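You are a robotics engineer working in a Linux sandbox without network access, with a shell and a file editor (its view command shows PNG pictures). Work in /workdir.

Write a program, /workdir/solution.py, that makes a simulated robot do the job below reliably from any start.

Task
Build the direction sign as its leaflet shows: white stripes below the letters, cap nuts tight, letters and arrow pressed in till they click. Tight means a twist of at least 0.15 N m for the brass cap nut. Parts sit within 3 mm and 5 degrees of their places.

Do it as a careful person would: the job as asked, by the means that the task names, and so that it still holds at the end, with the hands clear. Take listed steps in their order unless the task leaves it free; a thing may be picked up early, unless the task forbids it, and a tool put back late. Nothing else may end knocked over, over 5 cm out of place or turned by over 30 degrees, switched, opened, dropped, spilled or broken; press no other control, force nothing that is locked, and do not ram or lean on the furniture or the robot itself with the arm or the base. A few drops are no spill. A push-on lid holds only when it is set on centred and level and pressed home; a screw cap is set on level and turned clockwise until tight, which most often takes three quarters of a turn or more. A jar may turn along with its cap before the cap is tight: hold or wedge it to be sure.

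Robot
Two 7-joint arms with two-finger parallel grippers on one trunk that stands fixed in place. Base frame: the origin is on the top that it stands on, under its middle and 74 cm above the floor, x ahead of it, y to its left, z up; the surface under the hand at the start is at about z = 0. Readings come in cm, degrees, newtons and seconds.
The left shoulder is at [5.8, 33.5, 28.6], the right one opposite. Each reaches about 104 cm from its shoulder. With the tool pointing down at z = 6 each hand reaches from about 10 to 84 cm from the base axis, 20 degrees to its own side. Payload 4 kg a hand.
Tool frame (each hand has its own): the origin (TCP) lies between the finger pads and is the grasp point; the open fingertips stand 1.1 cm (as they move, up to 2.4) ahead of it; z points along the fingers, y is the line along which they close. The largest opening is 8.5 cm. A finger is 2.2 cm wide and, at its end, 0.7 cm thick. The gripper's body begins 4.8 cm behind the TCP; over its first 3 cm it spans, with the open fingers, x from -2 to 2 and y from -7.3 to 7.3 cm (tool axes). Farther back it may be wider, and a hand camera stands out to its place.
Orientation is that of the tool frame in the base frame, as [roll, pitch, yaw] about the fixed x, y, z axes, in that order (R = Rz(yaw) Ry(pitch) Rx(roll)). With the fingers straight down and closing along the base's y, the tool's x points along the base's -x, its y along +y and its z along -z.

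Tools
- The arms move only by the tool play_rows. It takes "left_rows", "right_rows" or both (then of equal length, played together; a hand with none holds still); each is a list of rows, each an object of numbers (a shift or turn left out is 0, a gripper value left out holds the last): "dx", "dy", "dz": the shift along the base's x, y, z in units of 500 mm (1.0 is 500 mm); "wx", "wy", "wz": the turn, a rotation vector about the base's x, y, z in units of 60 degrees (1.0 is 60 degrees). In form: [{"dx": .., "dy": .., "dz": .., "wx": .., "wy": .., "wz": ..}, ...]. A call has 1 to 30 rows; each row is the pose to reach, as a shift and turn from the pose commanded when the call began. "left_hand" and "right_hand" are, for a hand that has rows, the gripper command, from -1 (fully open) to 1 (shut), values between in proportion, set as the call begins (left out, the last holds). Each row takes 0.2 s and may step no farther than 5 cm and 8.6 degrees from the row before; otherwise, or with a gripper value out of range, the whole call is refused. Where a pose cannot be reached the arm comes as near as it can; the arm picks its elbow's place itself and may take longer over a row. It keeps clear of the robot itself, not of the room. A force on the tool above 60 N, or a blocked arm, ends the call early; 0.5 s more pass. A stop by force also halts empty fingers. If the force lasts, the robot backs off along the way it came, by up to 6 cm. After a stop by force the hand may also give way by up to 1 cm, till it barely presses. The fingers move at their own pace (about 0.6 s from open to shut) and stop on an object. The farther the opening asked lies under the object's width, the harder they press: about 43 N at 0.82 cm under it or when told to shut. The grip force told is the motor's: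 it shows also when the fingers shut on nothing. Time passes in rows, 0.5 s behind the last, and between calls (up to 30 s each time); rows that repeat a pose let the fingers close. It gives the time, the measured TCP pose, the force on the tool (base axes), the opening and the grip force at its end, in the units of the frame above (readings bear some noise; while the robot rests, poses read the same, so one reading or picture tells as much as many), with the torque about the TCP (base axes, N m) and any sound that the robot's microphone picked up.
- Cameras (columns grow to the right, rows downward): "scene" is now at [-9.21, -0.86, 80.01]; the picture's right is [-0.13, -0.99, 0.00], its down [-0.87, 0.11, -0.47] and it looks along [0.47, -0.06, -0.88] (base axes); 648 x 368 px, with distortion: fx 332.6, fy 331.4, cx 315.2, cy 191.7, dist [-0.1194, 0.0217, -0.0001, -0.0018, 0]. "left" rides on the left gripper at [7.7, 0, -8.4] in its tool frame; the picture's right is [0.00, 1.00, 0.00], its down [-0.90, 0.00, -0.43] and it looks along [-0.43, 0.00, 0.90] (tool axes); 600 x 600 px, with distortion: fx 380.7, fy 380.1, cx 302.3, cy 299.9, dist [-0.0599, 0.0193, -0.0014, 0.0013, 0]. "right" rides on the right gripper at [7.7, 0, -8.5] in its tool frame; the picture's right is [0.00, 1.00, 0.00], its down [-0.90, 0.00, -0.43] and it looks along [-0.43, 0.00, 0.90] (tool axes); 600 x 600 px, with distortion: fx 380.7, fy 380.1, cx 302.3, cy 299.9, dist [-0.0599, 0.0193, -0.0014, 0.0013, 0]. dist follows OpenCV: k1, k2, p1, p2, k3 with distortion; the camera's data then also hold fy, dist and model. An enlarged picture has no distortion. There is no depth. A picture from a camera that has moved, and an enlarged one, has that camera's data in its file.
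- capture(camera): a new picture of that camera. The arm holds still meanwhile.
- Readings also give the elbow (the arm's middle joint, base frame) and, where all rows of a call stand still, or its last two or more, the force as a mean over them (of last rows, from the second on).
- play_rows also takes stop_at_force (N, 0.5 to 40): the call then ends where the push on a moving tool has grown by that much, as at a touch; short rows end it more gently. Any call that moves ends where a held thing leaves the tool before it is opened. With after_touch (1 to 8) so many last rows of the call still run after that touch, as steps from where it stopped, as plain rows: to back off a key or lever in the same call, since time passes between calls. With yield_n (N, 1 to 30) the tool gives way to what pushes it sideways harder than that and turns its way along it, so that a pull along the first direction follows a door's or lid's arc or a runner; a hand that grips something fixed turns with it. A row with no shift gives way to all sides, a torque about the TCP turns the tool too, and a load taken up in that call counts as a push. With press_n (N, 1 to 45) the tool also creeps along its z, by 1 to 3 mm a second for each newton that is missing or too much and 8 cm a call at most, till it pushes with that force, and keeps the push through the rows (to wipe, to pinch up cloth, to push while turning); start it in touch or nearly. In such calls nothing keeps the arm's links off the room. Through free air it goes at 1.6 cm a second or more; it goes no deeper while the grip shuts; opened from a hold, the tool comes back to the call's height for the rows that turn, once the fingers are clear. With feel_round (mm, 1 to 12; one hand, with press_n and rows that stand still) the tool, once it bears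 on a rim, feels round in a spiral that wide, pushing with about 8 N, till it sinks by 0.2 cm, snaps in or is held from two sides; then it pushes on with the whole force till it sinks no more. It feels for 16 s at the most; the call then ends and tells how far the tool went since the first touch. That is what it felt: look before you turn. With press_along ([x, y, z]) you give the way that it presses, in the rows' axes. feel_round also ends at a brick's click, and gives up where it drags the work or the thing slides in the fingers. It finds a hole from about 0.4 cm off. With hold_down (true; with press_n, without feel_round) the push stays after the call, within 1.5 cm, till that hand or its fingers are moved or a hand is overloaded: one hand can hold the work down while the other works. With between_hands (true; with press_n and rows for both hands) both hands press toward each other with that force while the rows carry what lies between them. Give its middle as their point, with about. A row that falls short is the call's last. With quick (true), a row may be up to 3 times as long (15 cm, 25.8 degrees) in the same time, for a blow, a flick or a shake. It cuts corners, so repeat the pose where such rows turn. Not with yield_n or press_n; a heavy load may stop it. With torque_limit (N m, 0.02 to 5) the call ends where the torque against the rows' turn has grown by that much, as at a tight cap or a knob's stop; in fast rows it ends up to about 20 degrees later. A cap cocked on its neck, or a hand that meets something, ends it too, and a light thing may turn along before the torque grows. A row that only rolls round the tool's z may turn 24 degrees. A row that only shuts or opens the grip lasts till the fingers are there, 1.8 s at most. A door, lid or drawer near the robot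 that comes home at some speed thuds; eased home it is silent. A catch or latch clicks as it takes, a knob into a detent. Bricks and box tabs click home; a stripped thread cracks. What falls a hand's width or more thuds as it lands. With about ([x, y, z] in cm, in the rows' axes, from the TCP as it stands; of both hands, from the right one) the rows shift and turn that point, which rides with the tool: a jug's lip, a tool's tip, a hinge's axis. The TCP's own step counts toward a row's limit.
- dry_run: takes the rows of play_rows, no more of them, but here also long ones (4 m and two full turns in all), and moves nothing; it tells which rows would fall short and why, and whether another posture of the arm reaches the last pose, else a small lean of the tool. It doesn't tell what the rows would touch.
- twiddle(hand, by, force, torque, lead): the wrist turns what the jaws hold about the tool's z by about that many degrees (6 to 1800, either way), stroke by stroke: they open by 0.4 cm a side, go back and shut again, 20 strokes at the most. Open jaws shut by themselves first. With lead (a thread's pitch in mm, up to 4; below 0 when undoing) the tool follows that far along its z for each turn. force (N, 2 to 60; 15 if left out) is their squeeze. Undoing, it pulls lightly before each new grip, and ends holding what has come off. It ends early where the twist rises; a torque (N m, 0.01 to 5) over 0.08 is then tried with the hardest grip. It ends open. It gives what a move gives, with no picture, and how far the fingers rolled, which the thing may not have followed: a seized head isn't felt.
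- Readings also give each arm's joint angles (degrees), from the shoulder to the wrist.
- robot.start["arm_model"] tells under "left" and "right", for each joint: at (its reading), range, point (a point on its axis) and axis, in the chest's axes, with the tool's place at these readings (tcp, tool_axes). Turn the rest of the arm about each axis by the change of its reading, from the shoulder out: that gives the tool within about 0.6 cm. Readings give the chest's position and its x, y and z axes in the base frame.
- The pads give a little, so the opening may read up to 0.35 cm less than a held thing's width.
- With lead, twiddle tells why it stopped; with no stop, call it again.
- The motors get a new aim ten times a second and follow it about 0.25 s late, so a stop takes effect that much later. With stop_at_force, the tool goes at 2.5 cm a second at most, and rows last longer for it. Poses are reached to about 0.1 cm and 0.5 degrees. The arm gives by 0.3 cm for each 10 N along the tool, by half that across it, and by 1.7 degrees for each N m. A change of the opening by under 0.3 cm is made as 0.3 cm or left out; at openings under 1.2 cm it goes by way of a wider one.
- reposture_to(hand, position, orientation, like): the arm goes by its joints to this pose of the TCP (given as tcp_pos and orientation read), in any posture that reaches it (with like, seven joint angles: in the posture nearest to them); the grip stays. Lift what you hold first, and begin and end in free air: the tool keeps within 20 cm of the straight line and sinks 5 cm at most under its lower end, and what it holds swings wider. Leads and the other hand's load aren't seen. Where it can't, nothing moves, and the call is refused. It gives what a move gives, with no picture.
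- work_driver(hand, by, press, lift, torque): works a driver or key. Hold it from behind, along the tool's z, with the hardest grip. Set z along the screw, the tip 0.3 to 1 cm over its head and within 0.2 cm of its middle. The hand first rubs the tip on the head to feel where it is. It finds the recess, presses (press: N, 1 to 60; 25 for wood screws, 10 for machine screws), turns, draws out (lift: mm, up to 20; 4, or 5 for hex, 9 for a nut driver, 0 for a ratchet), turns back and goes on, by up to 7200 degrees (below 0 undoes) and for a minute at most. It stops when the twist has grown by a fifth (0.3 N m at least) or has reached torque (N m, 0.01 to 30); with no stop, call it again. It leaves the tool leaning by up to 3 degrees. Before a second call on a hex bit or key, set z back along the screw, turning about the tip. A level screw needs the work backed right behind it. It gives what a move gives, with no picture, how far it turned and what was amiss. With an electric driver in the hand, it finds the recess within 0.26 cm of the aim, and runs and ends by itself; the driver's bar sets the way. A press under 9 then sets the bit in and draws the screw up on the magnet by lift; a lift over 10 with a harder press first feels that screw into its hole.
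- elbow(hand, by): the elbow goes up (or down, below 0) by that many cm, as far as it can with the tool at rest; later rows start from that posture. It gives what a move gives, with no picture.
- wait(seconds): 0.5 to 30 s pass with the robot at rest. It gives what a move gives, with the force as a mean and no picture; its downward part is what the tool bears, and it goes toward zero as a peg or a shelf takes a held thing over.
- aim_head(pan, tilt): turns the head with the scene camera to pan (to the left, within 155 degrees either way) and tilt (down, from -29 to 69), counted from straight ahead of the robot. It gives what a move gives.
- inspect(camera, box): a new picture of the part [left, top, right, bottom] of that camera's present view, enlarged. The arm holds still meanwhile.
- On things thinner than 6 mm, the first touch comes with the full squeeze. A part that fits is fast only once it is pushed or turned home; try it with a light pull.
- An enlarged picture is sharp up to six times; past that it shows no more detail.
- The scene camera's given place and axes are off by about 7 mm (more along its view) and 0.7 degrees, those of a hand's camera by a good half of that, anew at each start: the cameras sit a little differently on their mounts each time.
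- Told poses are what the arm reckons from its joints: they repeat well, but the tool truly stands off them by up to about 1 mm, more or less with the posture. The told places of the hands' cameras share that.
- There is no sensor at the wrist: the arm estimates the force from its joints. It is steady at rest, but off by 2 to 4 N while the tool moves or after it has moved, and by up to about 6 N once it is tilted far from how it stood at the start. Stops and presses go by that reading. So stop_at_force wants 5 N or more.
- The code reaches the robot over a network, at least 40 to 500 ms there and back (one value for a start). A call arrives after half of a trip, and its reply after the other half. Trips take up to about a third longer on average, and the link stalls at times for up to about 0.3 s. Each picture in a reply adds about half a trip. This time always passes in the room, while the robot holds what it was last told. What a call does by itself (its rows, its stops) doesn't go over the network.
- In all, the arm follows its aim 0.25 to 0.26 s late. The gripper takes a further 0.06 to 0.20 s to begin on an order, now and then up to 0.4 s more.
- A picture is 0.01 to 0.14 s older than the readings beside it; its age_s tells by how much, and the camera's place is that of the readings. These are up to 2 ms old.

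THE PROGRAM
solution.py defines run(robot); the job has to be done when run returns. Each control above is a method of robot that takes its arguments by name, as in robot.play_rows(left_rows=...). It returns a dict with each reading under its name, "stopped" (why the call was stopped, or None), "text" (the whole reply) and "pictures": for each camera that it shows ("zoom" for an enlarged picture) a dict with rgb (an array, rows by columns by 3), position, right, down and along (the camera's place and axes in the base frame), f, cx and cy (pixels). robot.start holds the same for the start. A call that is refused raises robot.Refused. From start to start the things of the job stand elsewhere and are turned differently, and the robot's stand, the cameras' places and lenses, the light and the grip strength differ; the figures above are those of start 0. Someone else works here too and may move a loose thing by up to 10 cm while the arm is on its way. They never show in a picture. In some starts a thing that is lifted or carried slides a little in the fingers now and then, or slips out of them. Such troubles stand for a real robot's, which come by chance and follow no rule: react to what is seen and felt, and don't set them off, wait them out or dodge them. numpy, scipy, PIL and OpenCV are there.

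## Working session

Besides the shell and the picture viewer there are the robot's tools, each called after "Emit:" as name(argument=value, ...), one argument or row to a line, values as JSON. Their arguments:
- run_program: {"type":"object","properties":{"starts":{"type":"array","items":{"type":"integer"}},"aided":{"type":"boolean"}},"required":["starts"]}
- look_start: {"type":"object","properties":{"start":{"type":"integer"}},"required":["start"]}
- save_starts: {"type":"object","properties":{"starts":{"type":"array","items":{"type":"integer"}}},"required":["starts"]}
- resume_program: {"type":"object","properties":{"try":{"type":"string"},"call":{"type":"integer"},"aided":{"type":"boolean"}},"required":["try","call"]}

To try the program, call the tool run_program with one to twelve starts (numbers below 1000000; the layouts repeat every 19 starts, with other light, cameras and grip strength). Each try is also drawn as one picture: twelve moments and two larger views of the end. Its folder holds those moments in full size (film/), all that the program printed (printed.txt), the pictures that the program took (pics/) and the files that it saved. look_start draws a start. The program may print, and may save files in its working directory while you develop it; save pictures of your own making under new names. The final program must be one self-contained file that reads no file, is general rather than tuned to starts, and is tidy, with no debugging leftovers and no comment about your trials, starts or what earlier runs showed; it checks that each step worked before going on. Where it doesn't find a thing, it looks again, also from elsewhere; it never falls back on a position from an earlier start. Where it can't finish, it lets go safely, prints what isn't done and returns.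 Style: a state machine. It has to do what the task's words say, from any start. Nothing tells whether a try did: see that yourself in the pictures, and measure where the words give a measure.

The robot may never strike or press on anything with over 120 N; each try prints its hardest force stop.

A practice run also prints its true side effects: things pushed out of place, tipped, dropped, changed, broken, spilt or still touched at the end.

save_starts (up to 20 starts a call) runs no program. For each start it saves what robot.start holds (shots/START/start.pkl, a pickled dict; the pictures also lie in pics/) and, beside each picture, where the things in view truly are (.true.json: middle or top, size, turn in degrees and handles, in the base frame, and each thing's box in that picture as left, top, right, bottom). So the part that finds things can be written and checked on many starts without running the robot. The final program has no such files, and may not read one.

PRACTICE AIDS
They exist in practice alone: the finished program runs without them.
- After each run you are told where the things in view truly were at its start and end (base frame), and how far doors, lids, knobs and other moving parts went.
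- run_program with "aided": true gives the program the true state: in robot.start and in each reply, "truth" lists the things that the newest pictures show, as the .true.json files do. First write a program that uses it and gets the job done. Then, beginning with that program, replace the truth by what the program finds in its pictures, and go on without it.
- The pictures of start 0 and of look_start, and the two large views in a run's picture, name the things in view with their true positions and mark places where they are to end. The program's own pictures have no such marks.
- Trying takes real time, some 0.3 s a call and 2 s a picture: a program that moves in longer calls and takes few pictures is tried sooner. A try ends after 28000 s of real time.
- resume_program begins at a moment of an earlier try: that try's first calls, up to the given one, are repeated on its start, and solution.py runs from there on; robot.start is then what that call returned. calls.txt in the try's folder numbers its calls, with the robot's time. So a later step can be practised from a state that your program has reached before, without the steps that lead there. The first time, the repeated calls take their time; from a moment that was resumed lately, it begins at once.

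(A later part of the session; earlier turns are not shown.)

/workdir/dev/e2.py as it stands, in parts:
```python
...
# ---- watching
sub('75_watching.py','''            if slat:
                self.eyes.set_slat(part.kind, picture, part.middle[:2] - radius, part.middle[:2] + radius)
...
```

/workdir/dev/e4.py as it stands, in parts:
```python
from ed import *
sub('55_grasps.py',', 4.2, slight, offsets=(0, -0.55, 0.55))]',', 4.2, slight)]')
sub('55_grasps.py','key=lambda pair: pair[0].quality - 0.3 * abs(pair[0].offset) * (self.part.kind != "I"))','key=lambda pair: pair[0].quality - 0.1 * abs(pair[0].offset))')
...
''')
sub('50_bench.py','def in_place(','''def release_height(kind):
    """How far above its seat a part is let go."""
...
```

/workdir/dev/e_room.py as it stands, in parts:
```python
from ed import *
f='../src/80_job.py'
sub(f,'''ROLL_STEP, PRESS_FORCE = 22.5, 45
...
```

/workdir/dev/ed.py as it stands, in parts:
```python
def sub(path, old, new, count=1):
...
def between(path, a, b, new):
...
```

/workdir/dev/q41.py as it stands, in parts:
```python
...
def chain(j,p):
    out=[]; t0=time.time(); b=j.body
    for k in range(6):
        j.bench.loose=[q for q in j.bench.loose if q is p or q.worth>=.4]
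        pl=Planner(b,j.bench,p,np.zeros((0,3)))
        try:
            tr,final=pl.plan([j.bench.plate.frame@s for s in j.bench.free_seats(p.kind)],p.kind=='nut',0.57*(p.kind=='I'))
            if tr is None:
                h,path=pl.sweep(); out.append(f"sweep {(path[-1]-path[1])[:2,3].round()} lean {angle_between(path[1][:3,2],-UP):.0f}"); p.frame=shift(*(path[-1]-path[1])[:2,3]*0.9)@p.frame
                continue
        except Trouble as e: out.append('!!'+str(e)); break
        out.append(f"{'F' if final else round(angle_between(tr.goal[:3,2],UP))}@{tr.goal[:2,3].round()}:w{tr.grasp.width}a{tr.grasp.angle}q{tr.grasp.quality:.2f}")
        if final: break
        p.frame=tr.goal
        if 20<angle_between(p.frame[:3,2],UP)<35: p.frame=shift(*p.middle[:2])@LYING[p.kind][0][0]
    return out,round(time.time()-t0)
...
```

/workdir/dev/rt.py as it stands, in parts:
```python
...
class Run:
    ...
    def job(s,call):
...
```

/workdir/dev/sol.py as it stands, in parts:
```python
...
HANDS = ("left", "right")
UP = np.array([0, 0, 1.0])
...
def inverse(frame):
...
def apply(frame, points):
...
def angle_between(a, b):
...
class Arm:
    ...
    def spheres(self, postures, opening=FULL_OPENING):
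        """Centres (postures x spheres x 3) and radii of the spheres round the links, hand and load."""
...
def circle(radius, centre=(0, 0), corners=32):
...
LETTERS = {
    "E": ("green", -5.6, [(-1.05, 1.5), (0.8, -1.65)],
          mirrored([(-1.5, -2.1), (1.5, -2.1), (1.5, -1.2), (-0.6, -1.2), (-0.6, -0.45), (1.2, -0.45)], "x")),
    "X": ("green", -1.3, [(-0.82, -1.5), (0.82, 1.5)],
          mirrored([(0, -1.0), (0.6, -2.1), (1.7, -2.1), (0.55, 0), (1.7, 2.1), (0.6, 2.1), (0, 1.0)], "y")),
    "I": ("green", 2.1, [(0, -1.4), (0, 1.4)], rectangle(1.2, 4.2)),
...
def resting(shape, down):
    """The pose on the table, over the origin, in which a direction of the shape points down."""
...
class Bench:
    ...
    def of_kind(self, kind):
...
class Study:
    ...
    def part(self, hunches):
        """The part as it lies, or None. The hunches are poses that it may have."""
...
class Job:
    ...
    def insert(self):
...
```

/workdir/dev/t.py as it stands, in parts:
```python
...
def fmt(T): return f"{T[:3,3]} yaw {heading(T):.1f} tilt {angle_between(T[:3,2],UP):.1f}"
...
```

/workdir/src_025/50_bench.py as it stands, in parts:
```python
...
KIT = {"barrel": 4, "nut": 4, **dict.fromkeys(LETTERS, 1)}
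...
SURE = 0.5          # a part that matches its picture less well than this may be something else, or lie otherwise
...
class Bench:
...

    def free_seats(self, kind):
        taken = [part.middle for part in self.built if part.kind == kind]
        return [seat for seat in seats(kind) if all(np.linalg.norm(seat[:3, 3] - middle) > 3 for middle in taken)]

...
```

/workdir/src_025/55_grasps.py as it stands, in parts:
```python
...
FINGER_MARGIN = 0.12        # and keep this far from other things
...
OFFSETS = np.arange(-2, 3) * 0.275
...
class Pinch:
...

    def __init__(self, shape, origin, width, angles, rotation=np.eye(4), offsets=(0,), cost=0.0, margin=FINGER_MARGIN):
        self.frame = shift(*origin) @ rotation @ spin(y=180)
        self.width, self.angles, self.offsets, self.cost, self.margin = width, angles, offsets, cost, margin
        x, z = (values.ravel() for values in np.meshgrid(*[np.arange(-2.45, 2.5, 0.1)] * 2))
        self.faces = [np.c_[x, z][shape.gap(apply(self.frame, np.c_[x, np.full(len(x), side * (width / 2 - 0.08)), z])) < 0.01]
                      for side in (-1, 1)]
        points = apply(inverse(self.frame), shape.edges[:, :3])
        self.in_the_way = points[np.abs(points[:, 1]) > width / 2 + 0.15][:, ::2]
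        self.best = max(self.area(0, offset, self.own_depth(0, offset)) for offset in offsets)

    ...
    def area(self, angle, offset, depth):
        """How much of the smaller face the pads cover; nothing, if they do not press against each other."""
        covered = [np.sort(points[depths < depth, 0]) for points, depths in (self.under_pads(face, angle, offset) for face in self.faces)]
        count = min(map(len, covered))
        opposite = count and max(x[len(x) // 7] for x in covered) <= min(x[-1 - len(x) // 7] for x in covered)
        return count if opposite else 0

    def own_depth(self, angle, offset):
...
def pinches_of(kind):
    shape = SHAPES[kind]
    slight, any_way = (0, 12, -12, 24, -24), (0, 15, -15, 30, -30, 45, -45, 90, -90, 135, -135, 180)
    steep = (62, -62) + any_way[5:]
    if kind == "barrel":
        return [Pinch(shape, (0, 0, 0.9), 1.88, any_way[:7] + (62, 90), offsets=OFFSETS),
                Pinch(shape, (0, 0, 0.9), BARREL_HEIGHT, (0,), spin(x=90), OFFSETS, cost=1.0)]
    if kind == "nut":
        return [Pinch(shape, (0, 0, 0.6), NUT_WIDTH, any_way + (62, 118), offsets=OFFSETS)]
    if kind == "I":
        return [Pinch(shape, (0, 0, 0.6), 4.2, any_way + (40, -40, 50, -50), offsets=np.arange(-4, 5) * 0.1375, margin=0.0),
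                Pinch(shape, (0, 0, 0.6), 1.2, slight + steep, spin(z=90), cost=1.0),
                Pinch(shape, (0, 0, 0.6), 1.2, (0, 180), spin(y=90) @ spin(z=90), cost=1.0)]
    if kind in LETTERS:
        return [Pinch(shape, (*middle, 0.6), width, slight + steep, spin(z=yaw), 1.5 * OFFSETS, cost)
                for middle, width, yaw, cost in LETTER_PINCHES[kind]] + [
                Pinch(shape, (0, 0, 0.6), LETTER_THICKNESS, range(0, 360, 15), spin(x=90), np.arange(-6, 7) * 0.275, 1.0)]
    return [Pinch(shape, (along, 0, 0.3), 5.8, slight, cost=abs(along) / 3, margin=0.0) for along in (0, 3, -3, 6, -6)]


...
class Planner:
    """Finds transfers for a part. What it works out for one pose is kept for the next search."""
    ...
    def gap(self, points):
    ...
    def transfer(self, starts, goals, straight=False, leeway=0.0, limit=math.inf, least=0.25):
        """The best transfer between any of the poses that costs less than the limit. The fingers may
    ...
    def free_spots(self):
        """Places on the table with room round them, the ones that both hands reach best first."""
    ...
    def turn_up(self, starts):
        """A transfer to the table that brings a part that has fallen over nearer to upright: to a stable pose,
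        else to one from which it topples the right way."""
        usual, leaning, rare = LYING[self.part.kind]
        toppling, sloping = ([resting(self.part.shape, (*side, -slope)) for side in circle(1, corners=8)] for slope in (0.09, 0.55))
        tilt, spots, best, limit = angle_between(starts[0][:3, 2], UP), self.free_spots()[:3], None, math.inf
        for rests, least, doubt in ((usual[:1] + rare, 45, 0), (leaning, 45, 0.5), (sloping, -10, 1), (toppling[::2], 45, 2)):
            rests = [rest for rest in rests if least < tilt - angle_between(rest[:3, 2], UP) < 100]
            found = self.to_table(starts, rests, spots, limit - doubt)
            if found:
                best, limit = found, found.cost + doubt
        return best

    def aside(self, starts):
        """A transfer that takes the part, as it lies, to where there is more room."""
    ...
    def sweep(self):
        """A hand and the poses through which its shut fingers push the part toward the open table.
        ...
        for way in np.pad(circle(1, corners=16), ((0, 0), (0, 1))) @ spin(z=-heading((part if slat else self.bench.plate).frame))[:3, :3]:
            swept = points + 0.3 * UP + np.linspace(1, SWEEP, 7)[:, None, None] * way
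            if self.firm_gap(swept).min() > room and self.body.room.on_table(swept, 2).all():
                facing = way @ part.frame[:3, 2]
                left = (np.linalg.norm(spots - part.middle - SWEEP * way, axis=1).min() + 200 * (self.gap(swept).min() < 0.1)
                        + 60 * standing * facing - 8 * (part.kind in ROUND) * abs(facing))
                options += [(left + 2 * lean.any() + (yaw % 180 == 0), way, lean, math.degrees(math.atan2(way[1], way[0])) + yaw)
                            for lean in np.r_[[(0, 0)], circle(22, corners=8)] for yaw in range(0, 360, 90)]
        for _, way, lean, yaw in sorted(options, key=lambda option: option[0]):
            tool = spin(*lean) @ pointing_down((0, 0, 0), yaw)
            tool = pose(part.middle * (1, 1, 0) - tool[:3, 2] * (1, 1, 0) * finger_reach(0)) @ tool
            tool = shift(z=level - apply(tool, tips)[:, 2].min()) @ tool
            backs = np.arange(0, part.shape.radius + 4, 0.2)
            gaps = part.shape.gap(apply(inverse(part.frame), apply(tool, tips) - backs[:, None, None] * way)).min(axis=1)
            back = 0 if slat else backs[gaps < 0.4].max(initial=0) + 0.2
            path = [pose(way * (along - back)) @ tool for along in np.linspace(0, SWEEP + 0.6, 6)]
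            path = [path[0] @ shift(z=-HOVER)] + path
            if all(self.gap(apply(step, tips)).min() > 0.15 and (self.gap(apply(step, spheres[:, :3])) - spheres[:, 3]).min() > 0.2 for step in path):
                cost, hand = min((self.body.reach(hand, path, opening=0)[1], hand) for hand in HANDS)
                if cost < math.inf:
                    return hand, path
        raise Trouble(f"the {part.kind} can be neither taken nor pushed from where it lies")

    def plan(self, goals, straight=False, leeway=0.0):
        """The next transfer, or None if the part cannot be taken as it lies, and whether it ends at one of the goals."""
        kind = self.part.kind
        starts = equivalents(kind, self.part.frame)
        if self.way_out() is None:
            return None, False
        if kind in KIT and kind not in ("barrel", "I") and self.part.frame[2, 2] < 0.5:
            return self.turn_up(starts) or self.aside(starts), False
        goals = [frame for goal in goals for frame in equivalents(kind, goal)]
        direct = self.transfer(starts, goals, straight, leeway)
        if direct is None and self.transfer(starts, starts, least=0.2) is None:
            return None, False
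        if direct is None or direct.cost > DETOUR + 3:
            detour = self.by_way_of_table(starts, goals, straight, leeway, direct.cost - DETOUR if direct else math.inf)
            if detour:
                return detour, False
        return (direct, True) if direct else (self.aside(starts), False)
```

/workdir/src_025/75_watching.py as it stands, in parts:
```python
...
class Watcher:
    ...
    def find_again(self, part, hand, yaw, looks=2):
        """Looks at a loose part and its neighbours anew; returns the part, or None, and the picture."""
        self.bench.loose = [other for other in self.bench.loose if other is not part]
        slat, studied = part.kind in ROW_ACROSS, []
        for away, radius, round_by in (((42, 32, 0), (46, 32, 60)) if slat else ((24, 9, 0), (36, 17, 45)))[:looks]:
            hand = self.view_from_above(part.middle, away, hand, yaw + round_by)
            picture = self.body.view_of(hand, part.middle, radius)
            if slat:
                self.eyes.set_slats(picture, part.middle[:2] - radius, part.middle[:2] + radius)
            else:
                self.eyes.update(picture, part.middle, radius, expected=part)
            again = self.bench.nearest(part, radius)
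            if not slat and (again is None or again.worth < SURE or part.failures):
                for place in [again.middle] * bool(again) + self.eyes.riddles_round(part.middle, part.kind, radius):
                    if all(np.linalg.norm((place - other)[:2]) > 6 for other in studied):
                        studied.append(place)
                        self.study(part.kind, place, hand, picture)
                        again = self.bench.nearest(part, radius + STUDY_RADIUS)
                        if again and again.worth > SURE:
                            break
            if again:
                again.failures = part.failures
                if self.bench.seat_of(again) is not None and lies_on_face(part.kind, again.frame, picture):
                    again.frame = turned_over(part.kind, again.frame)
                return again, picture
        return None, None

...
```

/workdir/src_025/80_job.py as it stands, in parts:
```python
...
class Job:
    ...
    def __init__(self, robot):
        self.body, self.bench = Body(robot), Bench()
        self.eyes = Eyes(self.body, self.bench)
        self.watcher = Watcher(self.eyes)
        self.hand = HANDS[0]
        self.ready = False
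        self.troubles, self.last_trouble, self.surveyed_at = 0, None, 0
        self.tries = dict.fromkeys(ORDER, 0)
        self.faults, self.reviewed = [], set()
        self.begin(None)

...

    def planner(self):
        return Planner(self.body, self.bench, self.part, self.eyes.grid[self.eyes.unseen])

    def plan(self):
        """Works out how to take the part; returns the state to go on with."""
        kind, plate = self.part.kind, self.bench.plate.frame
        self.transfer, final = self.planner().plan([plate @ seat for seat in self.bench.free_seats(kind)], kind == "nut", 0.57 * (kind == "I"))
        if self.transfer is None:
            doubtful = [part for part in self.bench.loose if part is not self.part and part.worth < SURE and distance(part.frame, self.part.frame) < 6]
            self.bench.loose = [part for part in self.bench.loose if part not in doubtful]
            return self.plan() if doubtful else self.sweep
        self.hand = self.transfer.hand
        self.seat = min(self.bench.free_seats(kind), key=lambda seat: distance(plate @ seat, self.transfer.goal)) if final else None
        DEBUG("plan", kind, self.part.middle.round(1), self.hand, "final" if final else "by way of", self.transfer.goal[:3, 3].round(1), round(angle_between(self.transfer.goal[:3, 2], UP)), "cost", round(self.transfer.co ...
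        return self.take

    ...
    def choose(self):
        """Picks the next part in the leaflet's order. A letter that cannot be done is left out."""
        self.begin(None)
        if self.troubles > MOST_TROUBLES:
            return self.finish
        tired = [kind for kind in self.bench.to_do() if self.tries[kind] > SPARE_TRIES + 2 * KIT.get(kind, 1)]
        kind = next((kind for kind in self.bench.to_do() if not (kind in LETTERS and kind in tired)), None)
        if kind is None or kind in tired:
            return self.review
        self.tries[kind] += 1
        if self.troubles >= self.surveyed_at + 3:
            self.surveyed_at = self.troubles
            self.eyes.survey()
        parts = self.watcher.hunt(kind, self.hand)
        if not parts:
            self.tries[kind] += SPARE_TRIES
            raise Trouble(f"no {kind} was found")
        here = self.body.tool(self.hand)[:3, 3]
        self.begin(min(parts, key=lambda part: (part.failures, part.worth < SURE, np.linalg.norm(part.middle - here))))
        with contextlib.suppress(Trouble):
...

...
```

```bash
cd /workdir/dev; cat > /tmp/e1.py <<'EOF'
import sys; sys.path.insert(0,'/workdir/dev')
from ed import *
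sub('75_watching.py','''for place in [again.middle] * bool(again) + self''','''for place in ([again.middle] if again else []) + self''')
sub('55_grasps.py','''offsets=(0,), cost=0.0, margin=FINGER_MARGIN):''','''offsets=(0,), cost=0.0, margin=FINGER_MARGIN, curved=False):''')
sub('55_grasps.py','''        x, z = (values.ravel() for values in np.meshgrid(*[np.arange(-2.45''','''        self.curved = curved        # the pads have to reach past the widest line
        x, z = (values.ravel() for values in np.meshgrid(*[np.arange(-2.45''')
sub('55_grasps.py','''        covered = [np.sort(''','''        depth -= 0.4 * self.curved * abs(math.sin(math.radians(angle)))
        covered = [np.sort(''')
sub('55_grasps.py','''any_way[:7] + (62, 90), offsets=OFFSETS),''','''any_way[:7] + (62, 90), offsets=OFFSETS, curved=True),''')
sub('55_grasps.py','''any_way + (62, 118), offsets=OFFSETS)]''','''any_way + (62, 118), offsets=OFFSETS, curved=True)]''')
sub('55_grasps.py','''        toppling, sloping = ([resting(self.part.shape, (*side, -slope)) for side in circle(1, corners=8)] for slope in (0.09, 0.55))
''','''        sides = circle(1, corners=8) if self.part.kind in LETTERS else ()
        toppling, sloping = ([resting(self.part.shape, (*side, -slope)) for side in sides] for slope in (0.09, 0.55))
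''')
EOF
python3 /tmp/e1.py; cd ..; ./mk.sh; cd dev; python3 q23.py nut barrel; python3 q41.py 025_start47 524 560 609 025_start53 305 331 340 358; grep -h -E "plan (nut|barrel).*by way" ../runs/024*/log.txt ../runs/022*/log.txt | cut -c1-150 | head -30
```

```text
3020 solution.py
nut 90 [-1.  0.] ['90:w2.19a90q1.00', '90:w2.19a-90q1.00', '90:w2.19a-90q1.00', '90:w2.19a-90q1.00', '90:w2.19a-90q1.00'] 15
nut 180 [-0.  0.] ['90:w2.19a135q0.22', '90:w2.19a-90q1.00', '90:w2.19a-90q1.00', '90:w2.19a-90q1.00', '90:w2.19a-90q1.00'] 14
barrel 90 [-1.  0.] ['F:w1.88a45q0.31'] 9
025_start47 524 choose nut [20.7 -4.9  1.1] 86 [('T', array([19.6, -3.5,  1.2]), 0.7)]
    ['!!the nut can be neither taken nor pushed from where it lies'] 4
025_start47 560 look nut [19.7 -2.6  1.1] 86 [('T', array([17.6, -2.1,  1.2]), 0.67)]
    ['!!the nut can be neither taken nor pushed from where it lies'] 4
025_start47 609 look nut [17.8 -2.5  1.1] 90 [('T', array([16. , -2. ,  1.2]), 0.59)]
    ['!!the nut can be neither taken nor pushed from where it lies'] 4
025_start53 305 look nut [ 36.8 -19.5   2.5] 120 []
    ['120@[25. -4.]:w2.19a118q0.48', '120@[45. -4.]:w2.19a118q0.99', '120@[25. -4.]:w2.19a118q0.99', '120@[45. -4.]:w2.19a118q0.99', '120@[25. -4.]:w2.19a118q0.99', '120@[45. -4.]:w2.19a118q0.99'] 4
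025_start53 331 look nut [26.1 -4.   1.4] 121 []
    ['121@[45. -4.]:w2.19a118q0.99', '121@[25. -4.]:w2.19a118q0.99', '121@[45. -4.]:w2.19a118q0.99', '121@[25. -4.]:w2.19a118q0.99', '121@[45. -4.]:w2.19a118q0.99', '121@[25. -4.]:w2.19a118q0.99'] 4
025_start53 340 take nut [27.6 -3.6  0.6] 180 []
    ['180@[46. -4.]:w2.19a180q0.92', '90@[25. -4.]:w2.19a135q0.22', '90@[45. -4.]:w2.19a90q1.00', '90@[25. -4.]:w2.19a90q1.00', '90@[45. -4.]:w2.19a90q1.00', '90@[25. -4.]:w2.19a90q1.00'] 16
025_start53 358 look nut [26.  -4.   1.1] 90 []
    ['90@[45. -4.]:w2.19a90q1.00', '90@[25. -4.]:w2.19a90q1.00', '90@[45. -4.]:w2.19a-90q1.00', '90@[25. -4.]:w2.19a-90q1.00', '90@[45. -4.]:w2.19a-90q1.00', '90@[25. -4.]:w2.19a-90q1.00'] 17
[421 880s] plan nut [ 27.1 -74.4   0.6] right by way of [36. -4.  0.] 0 cost 0.8 grasp 2.19 0 0.0 0.45 0.83
[424 889s] plan nut [ 27.  -74.3   0.6] right by way of [36. -4.  0.] 0 cost 0.8 grasp 2.19 0 0.0 0.45 0.83
[526 1080s] plan nut [ 19.3 -62.1   0.6] right by way of [36. -4.  0.] 0 cost 1.0 grasp 2.19 0 0.0 0.45 0.83
[531 1097s] plan nut [ 19.3 -62.1   0.6] right by way of [36. -4.  0.] 0 cost 1.0 grasp 2.19 0 0.0 0.45 0.83
[183 376s] plan barrel [55.4 22.6  1. ] left by way of [ 42.8 -12.4   0.9] 90 cost 1.2 grasp 1.8 0 -0.28 0.8 0.94
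[462 1028s] plan nut [  9.7 -22.7   0.6] left by way of [44.  0.  0.] 0 cost 1.7 grasp 2.19 15 0.55 0.3 0.76
[466 1049s] plan nut [  9.6 -22.5   0.6] left by way of [44.  0.  0.] 0 cost 1.7 grasp 2.19 15 0.55 0.3 0.76
[356 616s] plan nut [ 28.5 -15.4   4.6] left by way of [36. -4.  0.] 0 cost 4.6 grasp 2.19 -45 -0.55 -0.0 0.54
[361 631s] plan nut [ 28.6 -15.6   4.7] left by way of [36. -4.  0.] 0 cost 4.2 grasp 2.19 45 0.55 0.1 0.61
[380 654s] plan nut [ 28.1 -15.5   3. ] left by way of [36. -4.  0.] 0 cost 0.4 grasp 2.19 0 0.55 0.45 0.83
[383 669s] plan nut [ 28.3 -15.5   2.1] left by way of [36. -4.  0.] 0 cost 4.6 grasp 2.19 45 0.55 0.05 0.54
[385 683s] plan nut [ 28.4 -15.5   2.2] left by way of [36. -4.  0.] 0 cost 4.3 grasp 2.19 45 0.55 0.1 0.61
[549 1036s] plan nut [ 14.3 -58.6   0.6] right by way of [36. -4.  0.] 0 cost 1.7 grasp 2.19 15 0.55 0.3 0.76
[552 1050s] plan nut [ 14.4 -58.7   0.6] right by way of [36. -4.  0.] 0 cost 1.7 grasp 2.19 15 0.55 0.3 0.76
[566 1077s] plan nut [36.  -4.   0.7] left by way of [44. -4.  0.] 0 cost 0.2 grasp 2.19 0 0.0 0.45 0.83
[571 1094s] plan nut [36.  -4.1  0.6] left by way of [44. -4.  0.] 0 cost 0.2 grasp 2.19 0 0.0 0.45 0.83
[583 1116s] plan nut [44.  -4.1  0.7] left by way of [36. -4.  0.] 0 cost 0.2 grasp 2.19 0 0.0 0.45 0.83
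[586 1124s] plan nut [44.  -4.   0.6] left by way of [36. -4.  0.] 0 cost 0.2 grasp 2.19 0 0.0 0.45 0.83
[598 1146s] plan nut [36.  -4.   0.7] left by way of [44. -4.  0.] 0 cost 0.2 grasp 2.19 0 0.0 0.45 0.83
[601 1154s] plan nut [36.1 -4.   0.6] left by way of [44. -4.  0.] 0 cost 0.2 grasp 2.19 0 0.0 0.45 0.83
[613 1178s] plan nut [44.  -4.   0.7] left by way of [36. -4.  0.] 0 cost 0.2 grasp 2.19 0 0.0 0.45 0.83
[616 1187s] plan nut [44.1 -4.   0.6] left by way of [36. -4.  0.] 0 cost 0.2 grasp 2.19 0 0.0 0.45 0.83
[628 1209s] plan nut [36.  -4.   0.7] right by way of [44. -4.  0.] 0 cost 0.2 grasp 2.19 0 0.0 0.45 0.83
[633 1225s] plan nut [36.1 -3.8  0.6] right by way of [44. -4.  0.] 0 cost 0.2 grasp 2.19 0 0.0 0.45 0.83
[645 1247s] plan nut [44.  -4.   0.7] right by way of [36. -4.  0.] 0 cost 0.2 grasp 2.19 0 0.0 0.45 0.83
[648 1255s] plan nut [44.1 -3.8  0.6] left by way of [36. -4.  0.] 0 cost 0.2 grasp 2.19 0 0.0 0.45 0.83
[662 1284s] plan nut [36.  -4.   0.7] left by way of [44. -4.  0.] 0 cost 0.2 grasp 2.19 0 0.0 0.45 0.83
[665 1293s] plan nut [36.  -4.   0.6] left by way of [44. -4.  0.] 0 cost 0.2 grasp 2.19 0 0.0 0.45 0.83
[677 1314s] plan nut [44.  -4.   0.7] left by way of [36. -4.  0.] 0 cost 0.2 grasp 2.19 0 0.0 0.45 0.83
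[680 1323s] plan nut [44.  -4.   0.6] left by way of [36. -4.  0.] 0 cost 0.2 grasp 2.19 0 0.0 0.45 0.83
```

```bash
cd /workdir/dev; cat > /tmp/e1.py <<'EOF'
import sys; sys.path.insert(0,'/workdir/dev')
from ed import *
sub('55_grasps.py','''        depth -= 0.4 * self.curved * abs(math.sin(math.radians(angle)))
''','')
sub('55_grasps.py','''        return count if opposite else 0
''','''        return count if opposite and (not self.curved or covered[0][0] < -0.2 and covered[0][-1] > 0.2) else 0
''')
between('55_grasps.py','''        sides = circle(1, corners=8) if''','''            rests = [rest for rest''','''        toppling, sloping = ([resting(self.part.shape, (*side, -slope)) for side in circle(1, corners=8)] for slope in (0.09, 0.55))
        ways = (usual[:1] + rare, 45, 0), (leaning, 45, 0.5), (sloping, -10, 1), (toppling[::2], 45, 2)
        if self.part.kind == "nut":
            ways = (usual, 0, 0), ([resting(self.part.shape, (1, 0, -1.3))], 0, 0.5), (rare[:1], 15, 3)
        tilt, spots, best, limit = angle_between(starts[0][:3, 2], UP), self.free_spots()[:3], None, math.inf
        for rests, least, doubt in ways:
''')
EOF
python3 /tmp/e1.py; cd ..; ./mk.sh; cd dev; sed -i 's/if 20<angle_between(p.frame\[:3,2\],UP)<35/if 20<angle_between(p.frame[:3,2],UP)<40/' q23.py q41.py; python3 q23.py nut barrel; python3 q41.py 025_start53 305 331 340 358
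cat > q51.py <<'EOF'
from rt import *
import sys, collections
r=Run(sys.argv[1]); j=r.job(int(sys.argv[2])); 
part=j.part or j.bench.of_kind('nut')[0]
self=Planner(j.body,j.bench,part,np.zeros((0,3)))
import inspect as I, textwrap
src=textwrap.dedent(I.getsource(Planner.sweep))
src=src.replace("        if all(self.gap(apply(step, tips))","        print(way.round(1),lean.round(),round(yaw),round(back,1),[round(float(self.gap(apply(step, tips)).min()),1) for step in path],[round(float((self.gap(apply(step, spheres[:, :3])) - spheres[:, 3]).min()),1) for step in path]) if not lean.any() else 0\n        if all(self.gap(apply(step, tips))")
src=src.replace("            if cost < math.inf:","            print('  reach',cost)\n            if cost < math.inf:")
exec(src,sol.__dict__)
try: sol.sweep(self)
except Trouble as e: print(e)
print('plate',fmt(j.bench.plate.frame))
EOF
python3 q51.py 025_start47 524 | head -60
```

```text
3021 solution.py
nut 90 [-1.  0.] ['38:w2.19a62q0.98', 'F:w2.19a0q0.83'] 2
nut 180 [-0.  0.] ['90:w2.19a-135q0.54', '38:w2.19a62q0.98', 'F:w2.19a0q0.83'] 4
barrel 90 [-1.  0.] ['F:w1.88a45q0.53'] 1
025_start53 305 look nut [ 36.8 -19.5   2.5] 120 []
    ['90@[26. -5.]:w2.19a118q0.72', '38@[26. -4.]:w2.19a45q0.97', 'F@[ 34. -10.]:w2.19a0q0.83'] 7
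025_start53 331 look nut [26.1 -4.   1.4] 121 []
    ['90@[25. -4.]:w2.19a-90q1.00', '38@[26. -4.]:w2.19a62q0.98', 'F@[ 34. -10.]:w2.19a0q0.83'] 7
025_start53 340 take nut [27.6 -3.6  0.6] 180 []
    ['90@[25. -4.]:w2.19a-135q0.29', '38@[26. -4.]:w2.19a45q0.97', 'F@[ 34. -10.]:w2.19a0q0.83'] 7
025_start53 358 look nut [26.  -4.   1.1] 90 []
    ['38@[26. -4.]:w2.19a-45q0.97', 'F@[ 34. -10.]:w2.19a0q0.83'] 4
[ 0.4 -0.9  0. ] [0. 0.] 21 3.2 [2.3, -0.4, -0.4, -0.4, -0.0, 0.4, 0.4] [6.6, 2.7, 2.7, 2.6, 2.6, 2.7, 3.1]
[ 0.4 -0.9  0. ] [0. 0.] 201 3.2 [2.3, -0.4, -0.4, -0.4, -0.0, 0.4, 0.4] [6.6, 2.7, 2.7, 2.6, 2.6, 2.7, 3.1]
[ 0.4 -0.9  0. ] [0. 0.] -69 2.6 [2.3, -0.4, -0.4, -0.4, 0.3, 0.4, 0.4] [6.5, 2.6, 2.8, 2.5, 2.9, 2.4, 2.0]
[ 0.4 -0.9  0. ] [0. 0.] 111 2.6 [2.3, -0.4, -0.4, -0.4, 0.3, 0.4, 0.4] [6.5, 2.6, 2.8, 2.5, 2.9, 2.4, 2.0]
[0.4 0.9 0. ] [0. 0.] 156 3.2 [2.5, 0.0, -0.3, -0.5, -0.4, -0.4, -0.1] [6.5, 2.5, 2.7, 2.6, 2.5, 2.8, 2.6]
[0.4 0.9 0. ] [0. 0.] 336 3.2 [2.5, 0.0, -0.3, -0.5, -0.4, -0.4, -0.1] [6.5, 2.5, 2.7, 2.6, 2.5, 2.8, 2.6]
[-0.7 -0.7  0. ] [0. 0.] -47 3.0 [2.4, 0.3, 0.1, -0.3, -0.3, -0.3, 0.4] [5.6, 2.2, 2.5, 2.5, 2.9, 2.5, 2.6]
[-0.7 -0.7  0. ] [0. 0.] 133 3.0 [2.4, 0.3, 0.1, -0.3, -0.3, -0.3, 0.4] [5.6, 2.2, 2.5, 2.5, 2.9, 2.5, 2.6]
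[-0.4 -0.9  0. ] [0. 0.] -24 3.2 [2.3, -0.4, -0.4, -0.2, -0.1, -0.2, 0.4] [6.3, 2.8, 2.5, 2.6, 2.8, 2.5, 2.7]
[-0.4 -0.9  0. ] [0. 0.] 156 3.2 [2.3, -0.4, -0.4, -0.2, -0.1, -0.2, 0.4] [6.3, 2.8, 2.5, 2.6, 2.8, 2.5, 2.7]
[0.4 0.9 0. ] [0. 0.] 66 2.6 [2.3, -0.1, -0.3, -0.4, -0.4, -0.2, 0.4] [6.7, 2.8, 2.7, 2.7, 2.7, 2.4, 2.0]
[0.4 0.9 0. ] [0. 0.] 246 2.6 [2.3, -0.1, -0.3, -0.4, -0.4, -0.2, 0.4] [6.7, 2.8, 2.7, 2.7, 2.7, 2.4, 2.0]
[-0.7 -0.7  0. ] [0. 0.] -137 2.6 [2.4, -0.2, -0.3, -0.5, -0.4, 0.4, 0.4] [5.6, 2.4, 2.6, 2.8, 2.9, 3.2, 3.9]
[-0.7 -0.7  0. ] [0. 0.] 43 2.6 [2.4, -0.2, -0.3, -0.5, -0.4, 0.4, 0.4] [5.6, 2.4, 2.6, 2.8, 2.9, 3.2, 3.9]
[-0.4 -0.9  0. ] [0. 0.] -114 2.8 [2.3, -0.2, -0.4, -0.4, -0.4, 0.4, 0.4] [5.8, 2.6, 2.7, 2.7, 2.7, 3.1, 3.9]
[-0.4 -0.9  0. ] [0. 0.] 66 2.8 [2.3, -0.2, -0.4, -0.4, -0.4, 0.4, 0.4] [5.8, 2.6, 2.7, 2.7, 2.7, 3.1, 3.9]
[-0.9 -0.4  0. ] [0. 0.] -69 2.8 [2.6, 0.4, 0.3, -0.5, -0.5, -0.4, 0.4] [5.2, 1.6, 2.4, 2.6, 2.8, 2.4, 2.6]
[-0.9 -0.4  0. ] [0. 0.] 111 2.8 [2.6, 0.4, 0.3, -0.5, -0.5, -0.4, 0.4] [5.2, 1.6, 2.4, 2.6, 2.8, 2.4, 2.6]
[0. 1. 0.] [0. 0.] 178 3.2 [2.8, 0.4, -0.2, -0.3, -0.4, -0.3, -0.1] [6.6, 2.6, 2.7, 2.5, 2.5, 2.7, 2.5]
[0. 1. 0.] [0. 0.] 358 3.2 [2.8, 0.4, -0.2, -0.3, -0.4, -0.3, -0.1] [6.6, 2.6, 2.7, 2.5, 2.5, 2.7, 2.5]
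[-0.9 -0.4  0. ] [0. 0.] -159 2.4 [2.8, 0.4, -0.2, -0.5, -0.4, -0.0, 0.4] [5.8, 2.6, 2.5, 2.7, 3.0, 3.3, 3.8]
[-0.9 -0.4  0. ] [0. 0.] 21 2.4 [2.8, 0.4, -0.2, -0.5, -0.4, -0.0, 0.4] [5.8, 2.6, 2.5, 2.7, 3.0, 3.3, 3.8]
[-0. -1.  0.] [0. 0.] -2 3.2 [2.3, -0.4, -0.3, -0.4, -0.3, 0.2, 0.4] [6.6, 2.7, 2.6, 2.5, 2.7, 2.6, 2.9]
[-0. -1.  0.] [0. 0.] 178 3.2 [2.3, -0.4, -0.3, -0.4, -0.3, 0.2, 0.4] [6.6, 2.7, 2.6, 2.5, 2.7, 2.6, 2.9]
[0. 1. 0.] [0. 0.] 88 2.8 [2.5, 0.4, -0.4, -0.4, -0.4, -0.3, 0.4] [6.2, 2.9, 2.6, 2.7, 2.9, 3.0, 3.3]
[0. 1. 0.] [0. 0.] 268 2.8 [2.5, 0.4, -0.4, -0.4, -0.4, -0.3, 0.4] [6.2, 2.9, 2.6, 2.7, 2.9, 3.0, 3.3]
[-0. -1.  0.] [0. 0.] -92 2.8 [2.3, -0.4, -0.4, -0.4, -0.1, 0.4, 0.4] [6.2, 2.9, 2.8, 2.6, 2.6, 3.1, 3.4]
[-0. -1.  0.] [0. 0.] 88 2.8 [2.3, -0.4, -0.4, -0.4, -0.1, 0.4, 0.4] [6.2, 2.9, 2.8, 2.6, 2.6, 3.1, 3.4]
[-1.  0.  0.] [0. 0.] 268 3.0 [2.3, 0.2, 0.4, -0.4, -0.4, -0.4, -0.3] [5.1, 1.3, 2.2, 2.7, 2.9, 2.5, 2.7]
[-1.  0.  0.] [0. 0.] 448 3.0 [2.3, 0.2, 0.4, -0.4, -0.4, -0.4, -0.3] [5.1, 1.3, 2.2, 2.7, 2.9, 2.5, 2.7]
[-1.  0.  0.] [0. 0.] 178 2.6 [2.9, 0.4, 0.4, -0.4, -0.4, -0.4, 0.2] [6.0, 3.1, 2.6, 2.5, 2.7, 3.1, 3.7]
[-1.  0.  0.] [0. 0.] 358 2.6 [2.9, 0.4, 0.4, -0.4, -0.4, -0.4, 0.2] [6.0, 3.1, 2.6, 2.5, 2.7, 3.1, 3.7]
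[-0.9  0.4  0. ] [0. 0.] 246 3.2 [2.2, 0.1, 0.4, -0.4, -0.4, -0.4, -0.5] [5.1, 1.4, 2.3, 2.7, 3.0, 2.5, 2.8]
[-0.9  0.4  0. ] [0. 0.] 426 3.2 [2.2, 0.1, 0.4, -0.4, -0.4, -0.4, -0.5] [5.1, 1.4, 2.3, 2.7, 3.0, 2.5, 2.8]
[-0.7  0.7  0. ] [0. 0.] 223 3.2 [2.9, 0.4, 0.1, -0.2, -0.3, -0.4, 0.2] [5.5, 2.1, 2.5, 2.7, 2.8, 2.5, 2.7]
[-0.7  0.7  0. ] [0. 0.] 403 3.2 [2.9, 0.4, 0.1, -0.2, -0.3, -0.4, 0.2] [5.5, 2.1, 2.5, 2.7, 2.8, 2.5, 2.7]
[-0.4  0.9  0. ] [0. 0.] 201 3.2 [3.1, 0.4, -0.1, -0.4, -0.4, -0.3, -0.3] [6.3, 2.7, 2.6, 2.6, 2.7, 2.6, 2.6]
[-0.4  0.9  0. ] [0. 0.] 381 3.2 [3.1, 0.4, -0.1, -0.4, -0.4, -0.3, -0.3] [6.3, 2.7, 2.6, 2.6, 2.7, 2.6, 2.6]
[-0.9  0.4  0. ] [0. 0.] 156 2.6 [2.9, 0.4, 0.3, -0.5, -0.3, -0.2, 0.2] [5.7, 2.6, 2.9, 2.5, 2.6, 3.1, 3.7]
[-0.9  0.4  0. ] [0. 0.] 336 2.6 [2.9, 0.4, 0.3, -0.5, -0.3, -0.2, 0.2] [5.7, 2.6, 2.9, 2.5, 2.6, 3.1, 3.7]
[-0.7  0.7  0. ] [0. 0.] 133 2.8 [3.1, 0.4, 0.1, -0.3, -0.3, -0.3, 0.4] [5.6, 2.3, 2.8, 2.5, 2.5, 2.7, 3.2]
[-0.7  0.7  0. ] [0. 0.] 313 2.8 [3.1, 0.4, 0.1, -0.3, -0.3, -0.3, 0.4] [5.6, 2.3, 2.8, 2.5, 2.5, 2.7, 3.2]
[-0.4  0.9  0. ] [0. 0.] 111 2.6 [2.7, 0.4, -0.2, -0.4, -0.4, -0.4, 0.4] [5.8, 2.7, 2.6, 2.6, 2.6, 2.7, 3.2]
[-0.4  0.9  0. ] [0. 0.] 291 2.6 [2.7, 0.4, -0.2, -0.4, -0.4, -0.4, 0.4] [5.8, 2.7, 2.6, 2.6, 2.6, 2.7, 3.2]
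the nut can be neither taken nor pushed from where it lies
plate [ 34.277 -13.689  -0.024] yaw -91.9 tilt 0.4
```

```bash
cd /workdir/dev; cat > /tmp/e1.py <<'EOF'
import sys; sys.path.insert(0,'/workdir/dev')
from ed import *
between('80_job.py','''    def planner(self):''','''        self.hand = self.transfer.hand
''','''    def planner(self, part=None):
        return Planner(self.body, self.bench, part or self.part, self.eyes.grid[self.eyes.unseen])

    def plan(self):
        """Works out how to take the part, or first one that is in its way; returns the state to go on with."""
        kind, plate = self.part.kind, self.bench.plate.frame
        goals = [plate @ seat for seat in self.bench.free_seats(kind) if kind == self.turn]
        self.transfer, final = self.planner().plan(goals, kind == "nut", 0.57 * (kind == "I"))
        if self.transfer is None:
            neighbours = self.bench.neighbours(self.part)
            if any(part.worth < SURE for part in neighbours):
                self.bench.loose = [part for part in self.bench.loose if part not in neighbours or part.worth >= SURE]
                return self.plan()
            for part in neighbours if goals else ():
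                if self.planner(part).plan([])[0]:
                    self.part = part
                    return self.plan()
            return self.sweep
''')
sub('80_job.py','''        self.hand = HANDS[0]
''','''        self.hand = HANDS[0]
        self.turn = None            # the kind of part that is to be built in next
''')
sub('80_job.py','''        self.tries[kind] += 1
''','''        self.turn = kind
        self.tries[kind] += 1
''')
sub('50_bench.py','''    def free_seats(self, kind):''','''    def neighbours(self, part):
        """The loose small parts that lie too near a part to leave room for a finger, the nearest first."""
        points = apply(part.frame, part.shape.edges[:, :3])
        gaps = {other: other.shape.gap(apply(inverse(other.frame), points)).min() for other in self.loose if other is not part and other.kind in KIT}
        return sorted((other for other in gaps if gaps[other] < 2.0), key=gaps.get)

    def free_seats(self, kind):''')
sub('55_grasps.py','''        """The next transfer, or None if the part cannot be taken as it lies, and whether it ends at one of the goals."""''',
'''        """The next transfer, or None if the part cannot be taken as it lies, and whether it ends at one of the goals.
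        With no goals, the part is only to be put out of the way."""''')
sub('55_grasps.py','''        if kind in KIT and kind not in ("barrel", "I") and self''','''        if not goals:
            return self.aside(starts), False
        if kind in KIT and kind not in ("barrel", "I") and self''')
sub('55_grasps.py','''        for _, way, lean, yaw in sorted(options, key=lambda option: option[0]):
''','''        for gap, (_, way, lean, yaw) in itertools.product((self.gap, self.firm_gap), sorted(options, key=lambda option: option[0])):
''')
sub('55_grasps.py','''            if all(self.gap(apply(step, tips)).min() > 0.15 and (self.gap(apply(step, spheres[:, :3])) - spheres[:, 3]).min() > 0.2 for step in path):
''','''            if self.gap(apply(path[1], tips)).min() > 0.15 and all(
                    gap(apply(step, tips)).min() > 0.15 and (self.gap(apply(step, spheres[:, :3])) - spheres[:, 3]).min() > 0.2 for step in path):
''')
EOF
python3 /tmp/e1.py; cd ..; ./mk.sh; cd dev; cat > q52.py <<'EOF'
from rt import *
import sys
sol.DEBUG_LEVEL=1
r=Run(sys.argv[1])
for c in sys.argv[3:]:
    j=r.job(int(c)); j.turn=sys.argv[2]; j.part=j.bench.of_kind(j.turn)[0]; t0=time.time()
    s=j.plan(); print(c,s.__name__,j.part.kind,j.transfer and (j.transfer.goal[:3,3].round(1),j.transfer.grasp.width,j.transfer.grasp.angle,round(j.transfer.grasp.quality,2)),round(time.time()-t0))
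    j.part=j.bench.of_kind(j.turn)[0]; t0=time.time()
    try: h,p=j.planner().sweep(); print('  sweep',(p[-1]-p[1])[:3,3].round(1),round(time.time()-t0))
    except Trouble as e: print(e)
EOF
python3 q52.py 025_start47 nut 524 560 609 645
```

```text
3040 solution.py
plan T [19.6 -3.5  1.2] left by way of [14.2 -8.   0.7] 18 cost 0.6 grasp 4.2 -12 0.0 0.7 1.0
524 take T (array([14.2, -8. ,  0.7]), 4.2, -12, 1.0) 3
  sweep [-5.5 -5.2  0. ] 3
plan T [17.6 -2.1  1.2] left by way of [48.2  4.1  0.7] 18 cost 0.7 grasp 4.2 -12 0.0 0.7 1.0
560 take T (array([48.2,  4.1,  0.7]), 4.2, -12, 1.0) 3
  sweep [-0.1  7.6  0. ] 4
plan T [16.  -2.   1.2] left by way of [48.2  4.1  0.7] 18 cost 0.8 grasp 4.2 -12 0.0 0.7 1.0
609 take T (array([48.2,  4.1,  0.7]), 4.2, -12, 1.0) 3
  sweep [-3.  7.  0.] 4
plan T [16.1 -2.1  1.2] left by way of [48.2  4.1  0.7] 18 cost 0.8 grasp 4.2 -12 0.0 0.7 1.0
645 take T (array([48.2,  4.1,  0.7]), 4.2, -12, 1.0) 3
  sweep [-2.9  7.   0. ] 4
```

```bash
cd /workdir; W=230 dev/L 025_start44 1130 1175 | grep -v "seen scene" | tail -42; grep -E "^(115[0-9]|114[5-9]) " runs/025_start44/calls.txt
```

```text
[1130 2460s] seen right
[1133 2464s] seen right
[1136 2474s] seen right
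[1136 2474s] reposture right [-62. -7. -26. 130. 10. 50. -60.] [ 0. -25. 0. 75. 0. 108. -60.]
[1137 2479s] reposture left [ -2. -25. -0. 75. -1. 108. -95.] [-66. -8. 0. 133. -6. 69. -20.]
[1140 2485s] seen left
[1140 2485s] reposture left [-65. -8. 1. 133. -6. 69. -21.] [ 0. -25. 0. 75. 0. 108. -21.]
[1144 2497s] seen right
[1145 2505s] reposture left [ -1. -25. -0. 75. -0. 108. -20.] [ 85. 27. 0. 88. -16. 66. -78.]
[1148 2510s] seen left
[1151 2514s] seen left
[1151 2514s] reposture left [ 77. 1. -3. 125. -17. 58. -71.] [ 0. -25. 0. 75. 0. 108. -71.]
[1152 2518s] reposture right [ -2. -25. -0. 75. -1. 108. -68.] [ 79. -17. -0. 98. 2. 95. -25.]
[1153 2523s] reposture right [ 82. -17. 1. 98. 3. 95. -26.] [159. -1. 0. 126. 6. 70. 18.]
[1156 2528s] seen right
[1156 2528s] reposture right [148. -1. -11. 126. 6. 70. 18.] [-75. 4. 0. 120. 17. 61. 66.]
[1157 2541s] > reposture_to ['stops so far: 1', "stopped (right hand): the arm was blocked (arm near the robot's body); the commanded pose is now the measured one"]
[1157 2541s] TROUBLE the right arm was stopped: stopped (right hand): the arm was blocked (arm near the robot's body); the commanded pose is now the measured one [23.9 32.8 58.2] 0.0
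[1157 2541s] == recover left cpu 358
[1157 2541s] == choose left cpu 358
[1157 2541s] reposture right [ 67. -1. 57. 133. -3. 77. 66.] [-75. 4. 0. 120. 17. 61. 66.]
[1160 2549s] seen right
[1163 2556s] seen right
[1163 2556s] reposture right [-117. -13. 39. 133. 2. 71. -26.] [ 0. -25. 0. 75. 0. 108. -26.]
[1167 2568s] seen left
[1171 2582s] seen left
[1171 2582s] reposture left [ 91. -16. -66. 129. -9. 71. 29.] [ 0. -25. 0. 75. 0. 108. 29.]
[1172 2587s] reposture right [ -1. -25. 0. 75. -0. 108. -26.] [-154. -0. 0. 124. -7. 69. -22.]
[1175 2595s] seen right
[1175 2595s] reposture right [-145. -1. 10. 125. -7. 69. -23.] [ 0. -25. 0. 75. 0. 108. -23.]
1145 2509.5 s reposture_to
1146 2510.5 s play_rows
1147 2510.6 s capture
1148 2512.6 s play_rows
1149 2513.6 s play_rows
1150 2513.6 s capture
1151 2518.2 s reposture_to
1152 2522.7 s reposture_to
1153 2526.7 s reposture_to
1154 2528.5 s play_rows
1155 2528.6 s capture
1156 2541.0 s reposture_to
1157 2548.2 s reposture_to
1158 2549.1 s play_rows
1159 2549.2 s capture
```

```bash
cd /workdir; W=260 dev/L 025_start39 852 862 | grep -v "seen scene" | tail -14; echo; W=260 dev/L 025_start40 1015 1025 | tail -14; echo;  W=200 dev/L 025_start39 480 500 'plan|refined|gripped|TROUBLE|seen|studied'; echo; W=200 dev/L 025_start48 725 780 'plan|refined|gripped|TROUBLE|seen [lr]|studied|==|DROP|drop'
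```

```text
[852 1908s] refined I [15.533 1.346 0.4 ] [-0.21 0.02 -0.05 -1.91 1.19 0.63] [0.91 0.78] [ -3. -23. -107. -119. -1. -3.] 1 3 tilt 89
[855 1914s] gripped 1.19 45.0 [0.2 2. 1.6] [-0.007 0.013 0.004 -0.051 -0.235 -0.059]
[856 1916s] == put_down I right cpu 286
[859 1919s] in hand I [-1.251 0.296 -0.077 0.293 0.126 17.971] 0.51 opening 1.19
[860 1921s] > play_rows ['stopped in row 1 (right hand): the held thing left the tool; the commanded pose is now the measured one']
[860 1921s] TROUBLE the right hand fell short of its pose: stopped in row 1 (right hand): the held thing left the tool; the commanded pose is now the measured one [36. -4.1 6.1] 0.0
[860 1921s] == recover I right cpu 287

[1016 2141s] seen left ('T', [17.9, -7.2, 0.6], 0.9)
[1016 2141s] plan T [17.9 -7.2 0.6] left by way of [46. 0.6 2.1] 90 cost 9.2 grasp 0.9 -135 0.41 -0.05 0.42
[1016 2141s] == take T left cpu 372
[1019 2147s] refined T [17.895 -7.208 0.5 ] [-0.01 0.01 0.1 -0.04 0.01 0.01] [1. 0.94] [ 240. -834. -1094. 223. 223.] 1 2 tilt 180
[1022 2153s] gripped 0.91 50.2 [-2.2 2.3 -1.3] [-0.055 -0.018 -0.003 -0.166 -0.14 -0.048]
[1023 2154s] > play_rows ['stopped in row 3 (left hand): the held thing left the tool; the commanded pose is now the measured one']
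[1023 2154s] TROUBLE the left hand fell short of its pose: stopped in row 3 (left hand): the held thing left the tool; the commanded pose is now the measured one [19.9 -7.7 9.5] 0.0
[1023 2154s] == recover T left cpu 372

[489 1043s] plan nut [ 19.3 -62. 0.6] right final [ 24.3 -19.3 3.7] 0 cost 5.6 grasp 2.19 0 0.0 0.45 0.83
[492 1052s] seen right ('nut', [19.3, -62.1, 0.6], 0.98)
[492 1052s] plan nut [ 19.3 -62.1 0.6] right final [ 24.3 -19.3 3.7] 0 cost 5.6 grasp 2.19 0 0.0 0.45 0.83
[494 1055s] refined nut [ 19.308 -62.075 0.651] [ 0.01 -0.02 0.07 -0.56 -0.31 0. ] [1. 0.94] [ 64. -42. -33. -42. -34. -23. -59. -33. -19. -31. -25. -27. -60. 42. 77.] 0 14 tilt 1
[497 1061s] gripped 0.0 36.7 [-1.9 2.6 0.8] [-0.009 -0.009 0.017 0.081 -0.032 -0.091]
[497 1061s] TROUBLE the fingers missed the nut [ 19.3 -62. 2.6] 0.0

[727 1407s] seen left ('I', [49.2, 1.6, 0.6], 0.85)
[727 1407s] plan I [49.2 1.6 0.6] left final [ 37. -21.7 3.5] 0 cost 5.8 grasp 4.2 -45 0.28 -0.0 0.5
[727 1407s] == take I left cpu 175
[729 1410s] refined I [49.159 1.619 0.589] [ 0.01 0. 0. 0.03 0. -0.02] [0.98 0.87] [ 99. -20. 5. -24. 92. 92.] 1 3 tilt 90
[732 1415s] gripped 4.22 41.5 [ 2.5 -2.8 0.9] [-0.076 0.028 0.011 -0.18 -0.092 0.053]
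[733 1416s] == aim I left cpu 175
[737 1427s] TESTDROP I [26.9 -8.2 9.3]
[737 1427s] TROUBLE test drop [26.9 -8.2 9.3] 8.36
[737 1427s] == recover I left cpu 176
[742 1438s] seen left ('I', [28.4, -10.3, 4.1], 0.71)
[742 1438s] == choose I left cpu 177
[742 1438s] plan I [ 28.4 -10.3 4.1] right final [ 37. -21.7 3.5] 0 cost 4.7 grasp 4.2 45 -0.28 0.02 0.54
[742 1438s] == look I right cpu 177
[746 1451s] seen right
[746 1451s] TROUBLE 'NoneType' object has no attribute 'middle' [25.5 -4. 18.1] 3.04
[746 1451s] == recover I right cpu 183
[746 1451s] == choose I right cpu 183
[746 1451s] == look I right cpu 183
[746 1451s] TROUBLE no camera gets a view of the place [25.5 -4. 18.1] 3.04
[746 1451s] == recover I right cpu 184
[746 1451s] == choose I right cpu 184
[762 1461s] plan I [ 28.5 -10.3 4.2] right final [ 37.1 -21.7 3.6] 0 cost 5.0 grasp 4.2 -45 0.28 -0.0 0.5
[762 1461s] == look I right cpu 189
[765 1473s] seen right
[765 1473s] TROUBLE 'NoneType' object has no attribute 'middle' [25.7 -4. 18.2] 3.04
[765 1473s] == recover I right cpu 195
[765 1473s] == choose I right cpu 195
[768 1482s] seen right
[771 1487s] seen right
[774 1493s] seen right ('I', [71.5, -38.3, 1.5], 0.27)
[774 1493s] == look I right cpu 203
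[774 1493s] TROUBLE no camera gets a view of the place [ 61.8 -49.6 23.5] 3.04
[774 1493s] == recover I right cpu 203
[774 1493s] == choose I right cpu 203
[778 1510s] seen right
```

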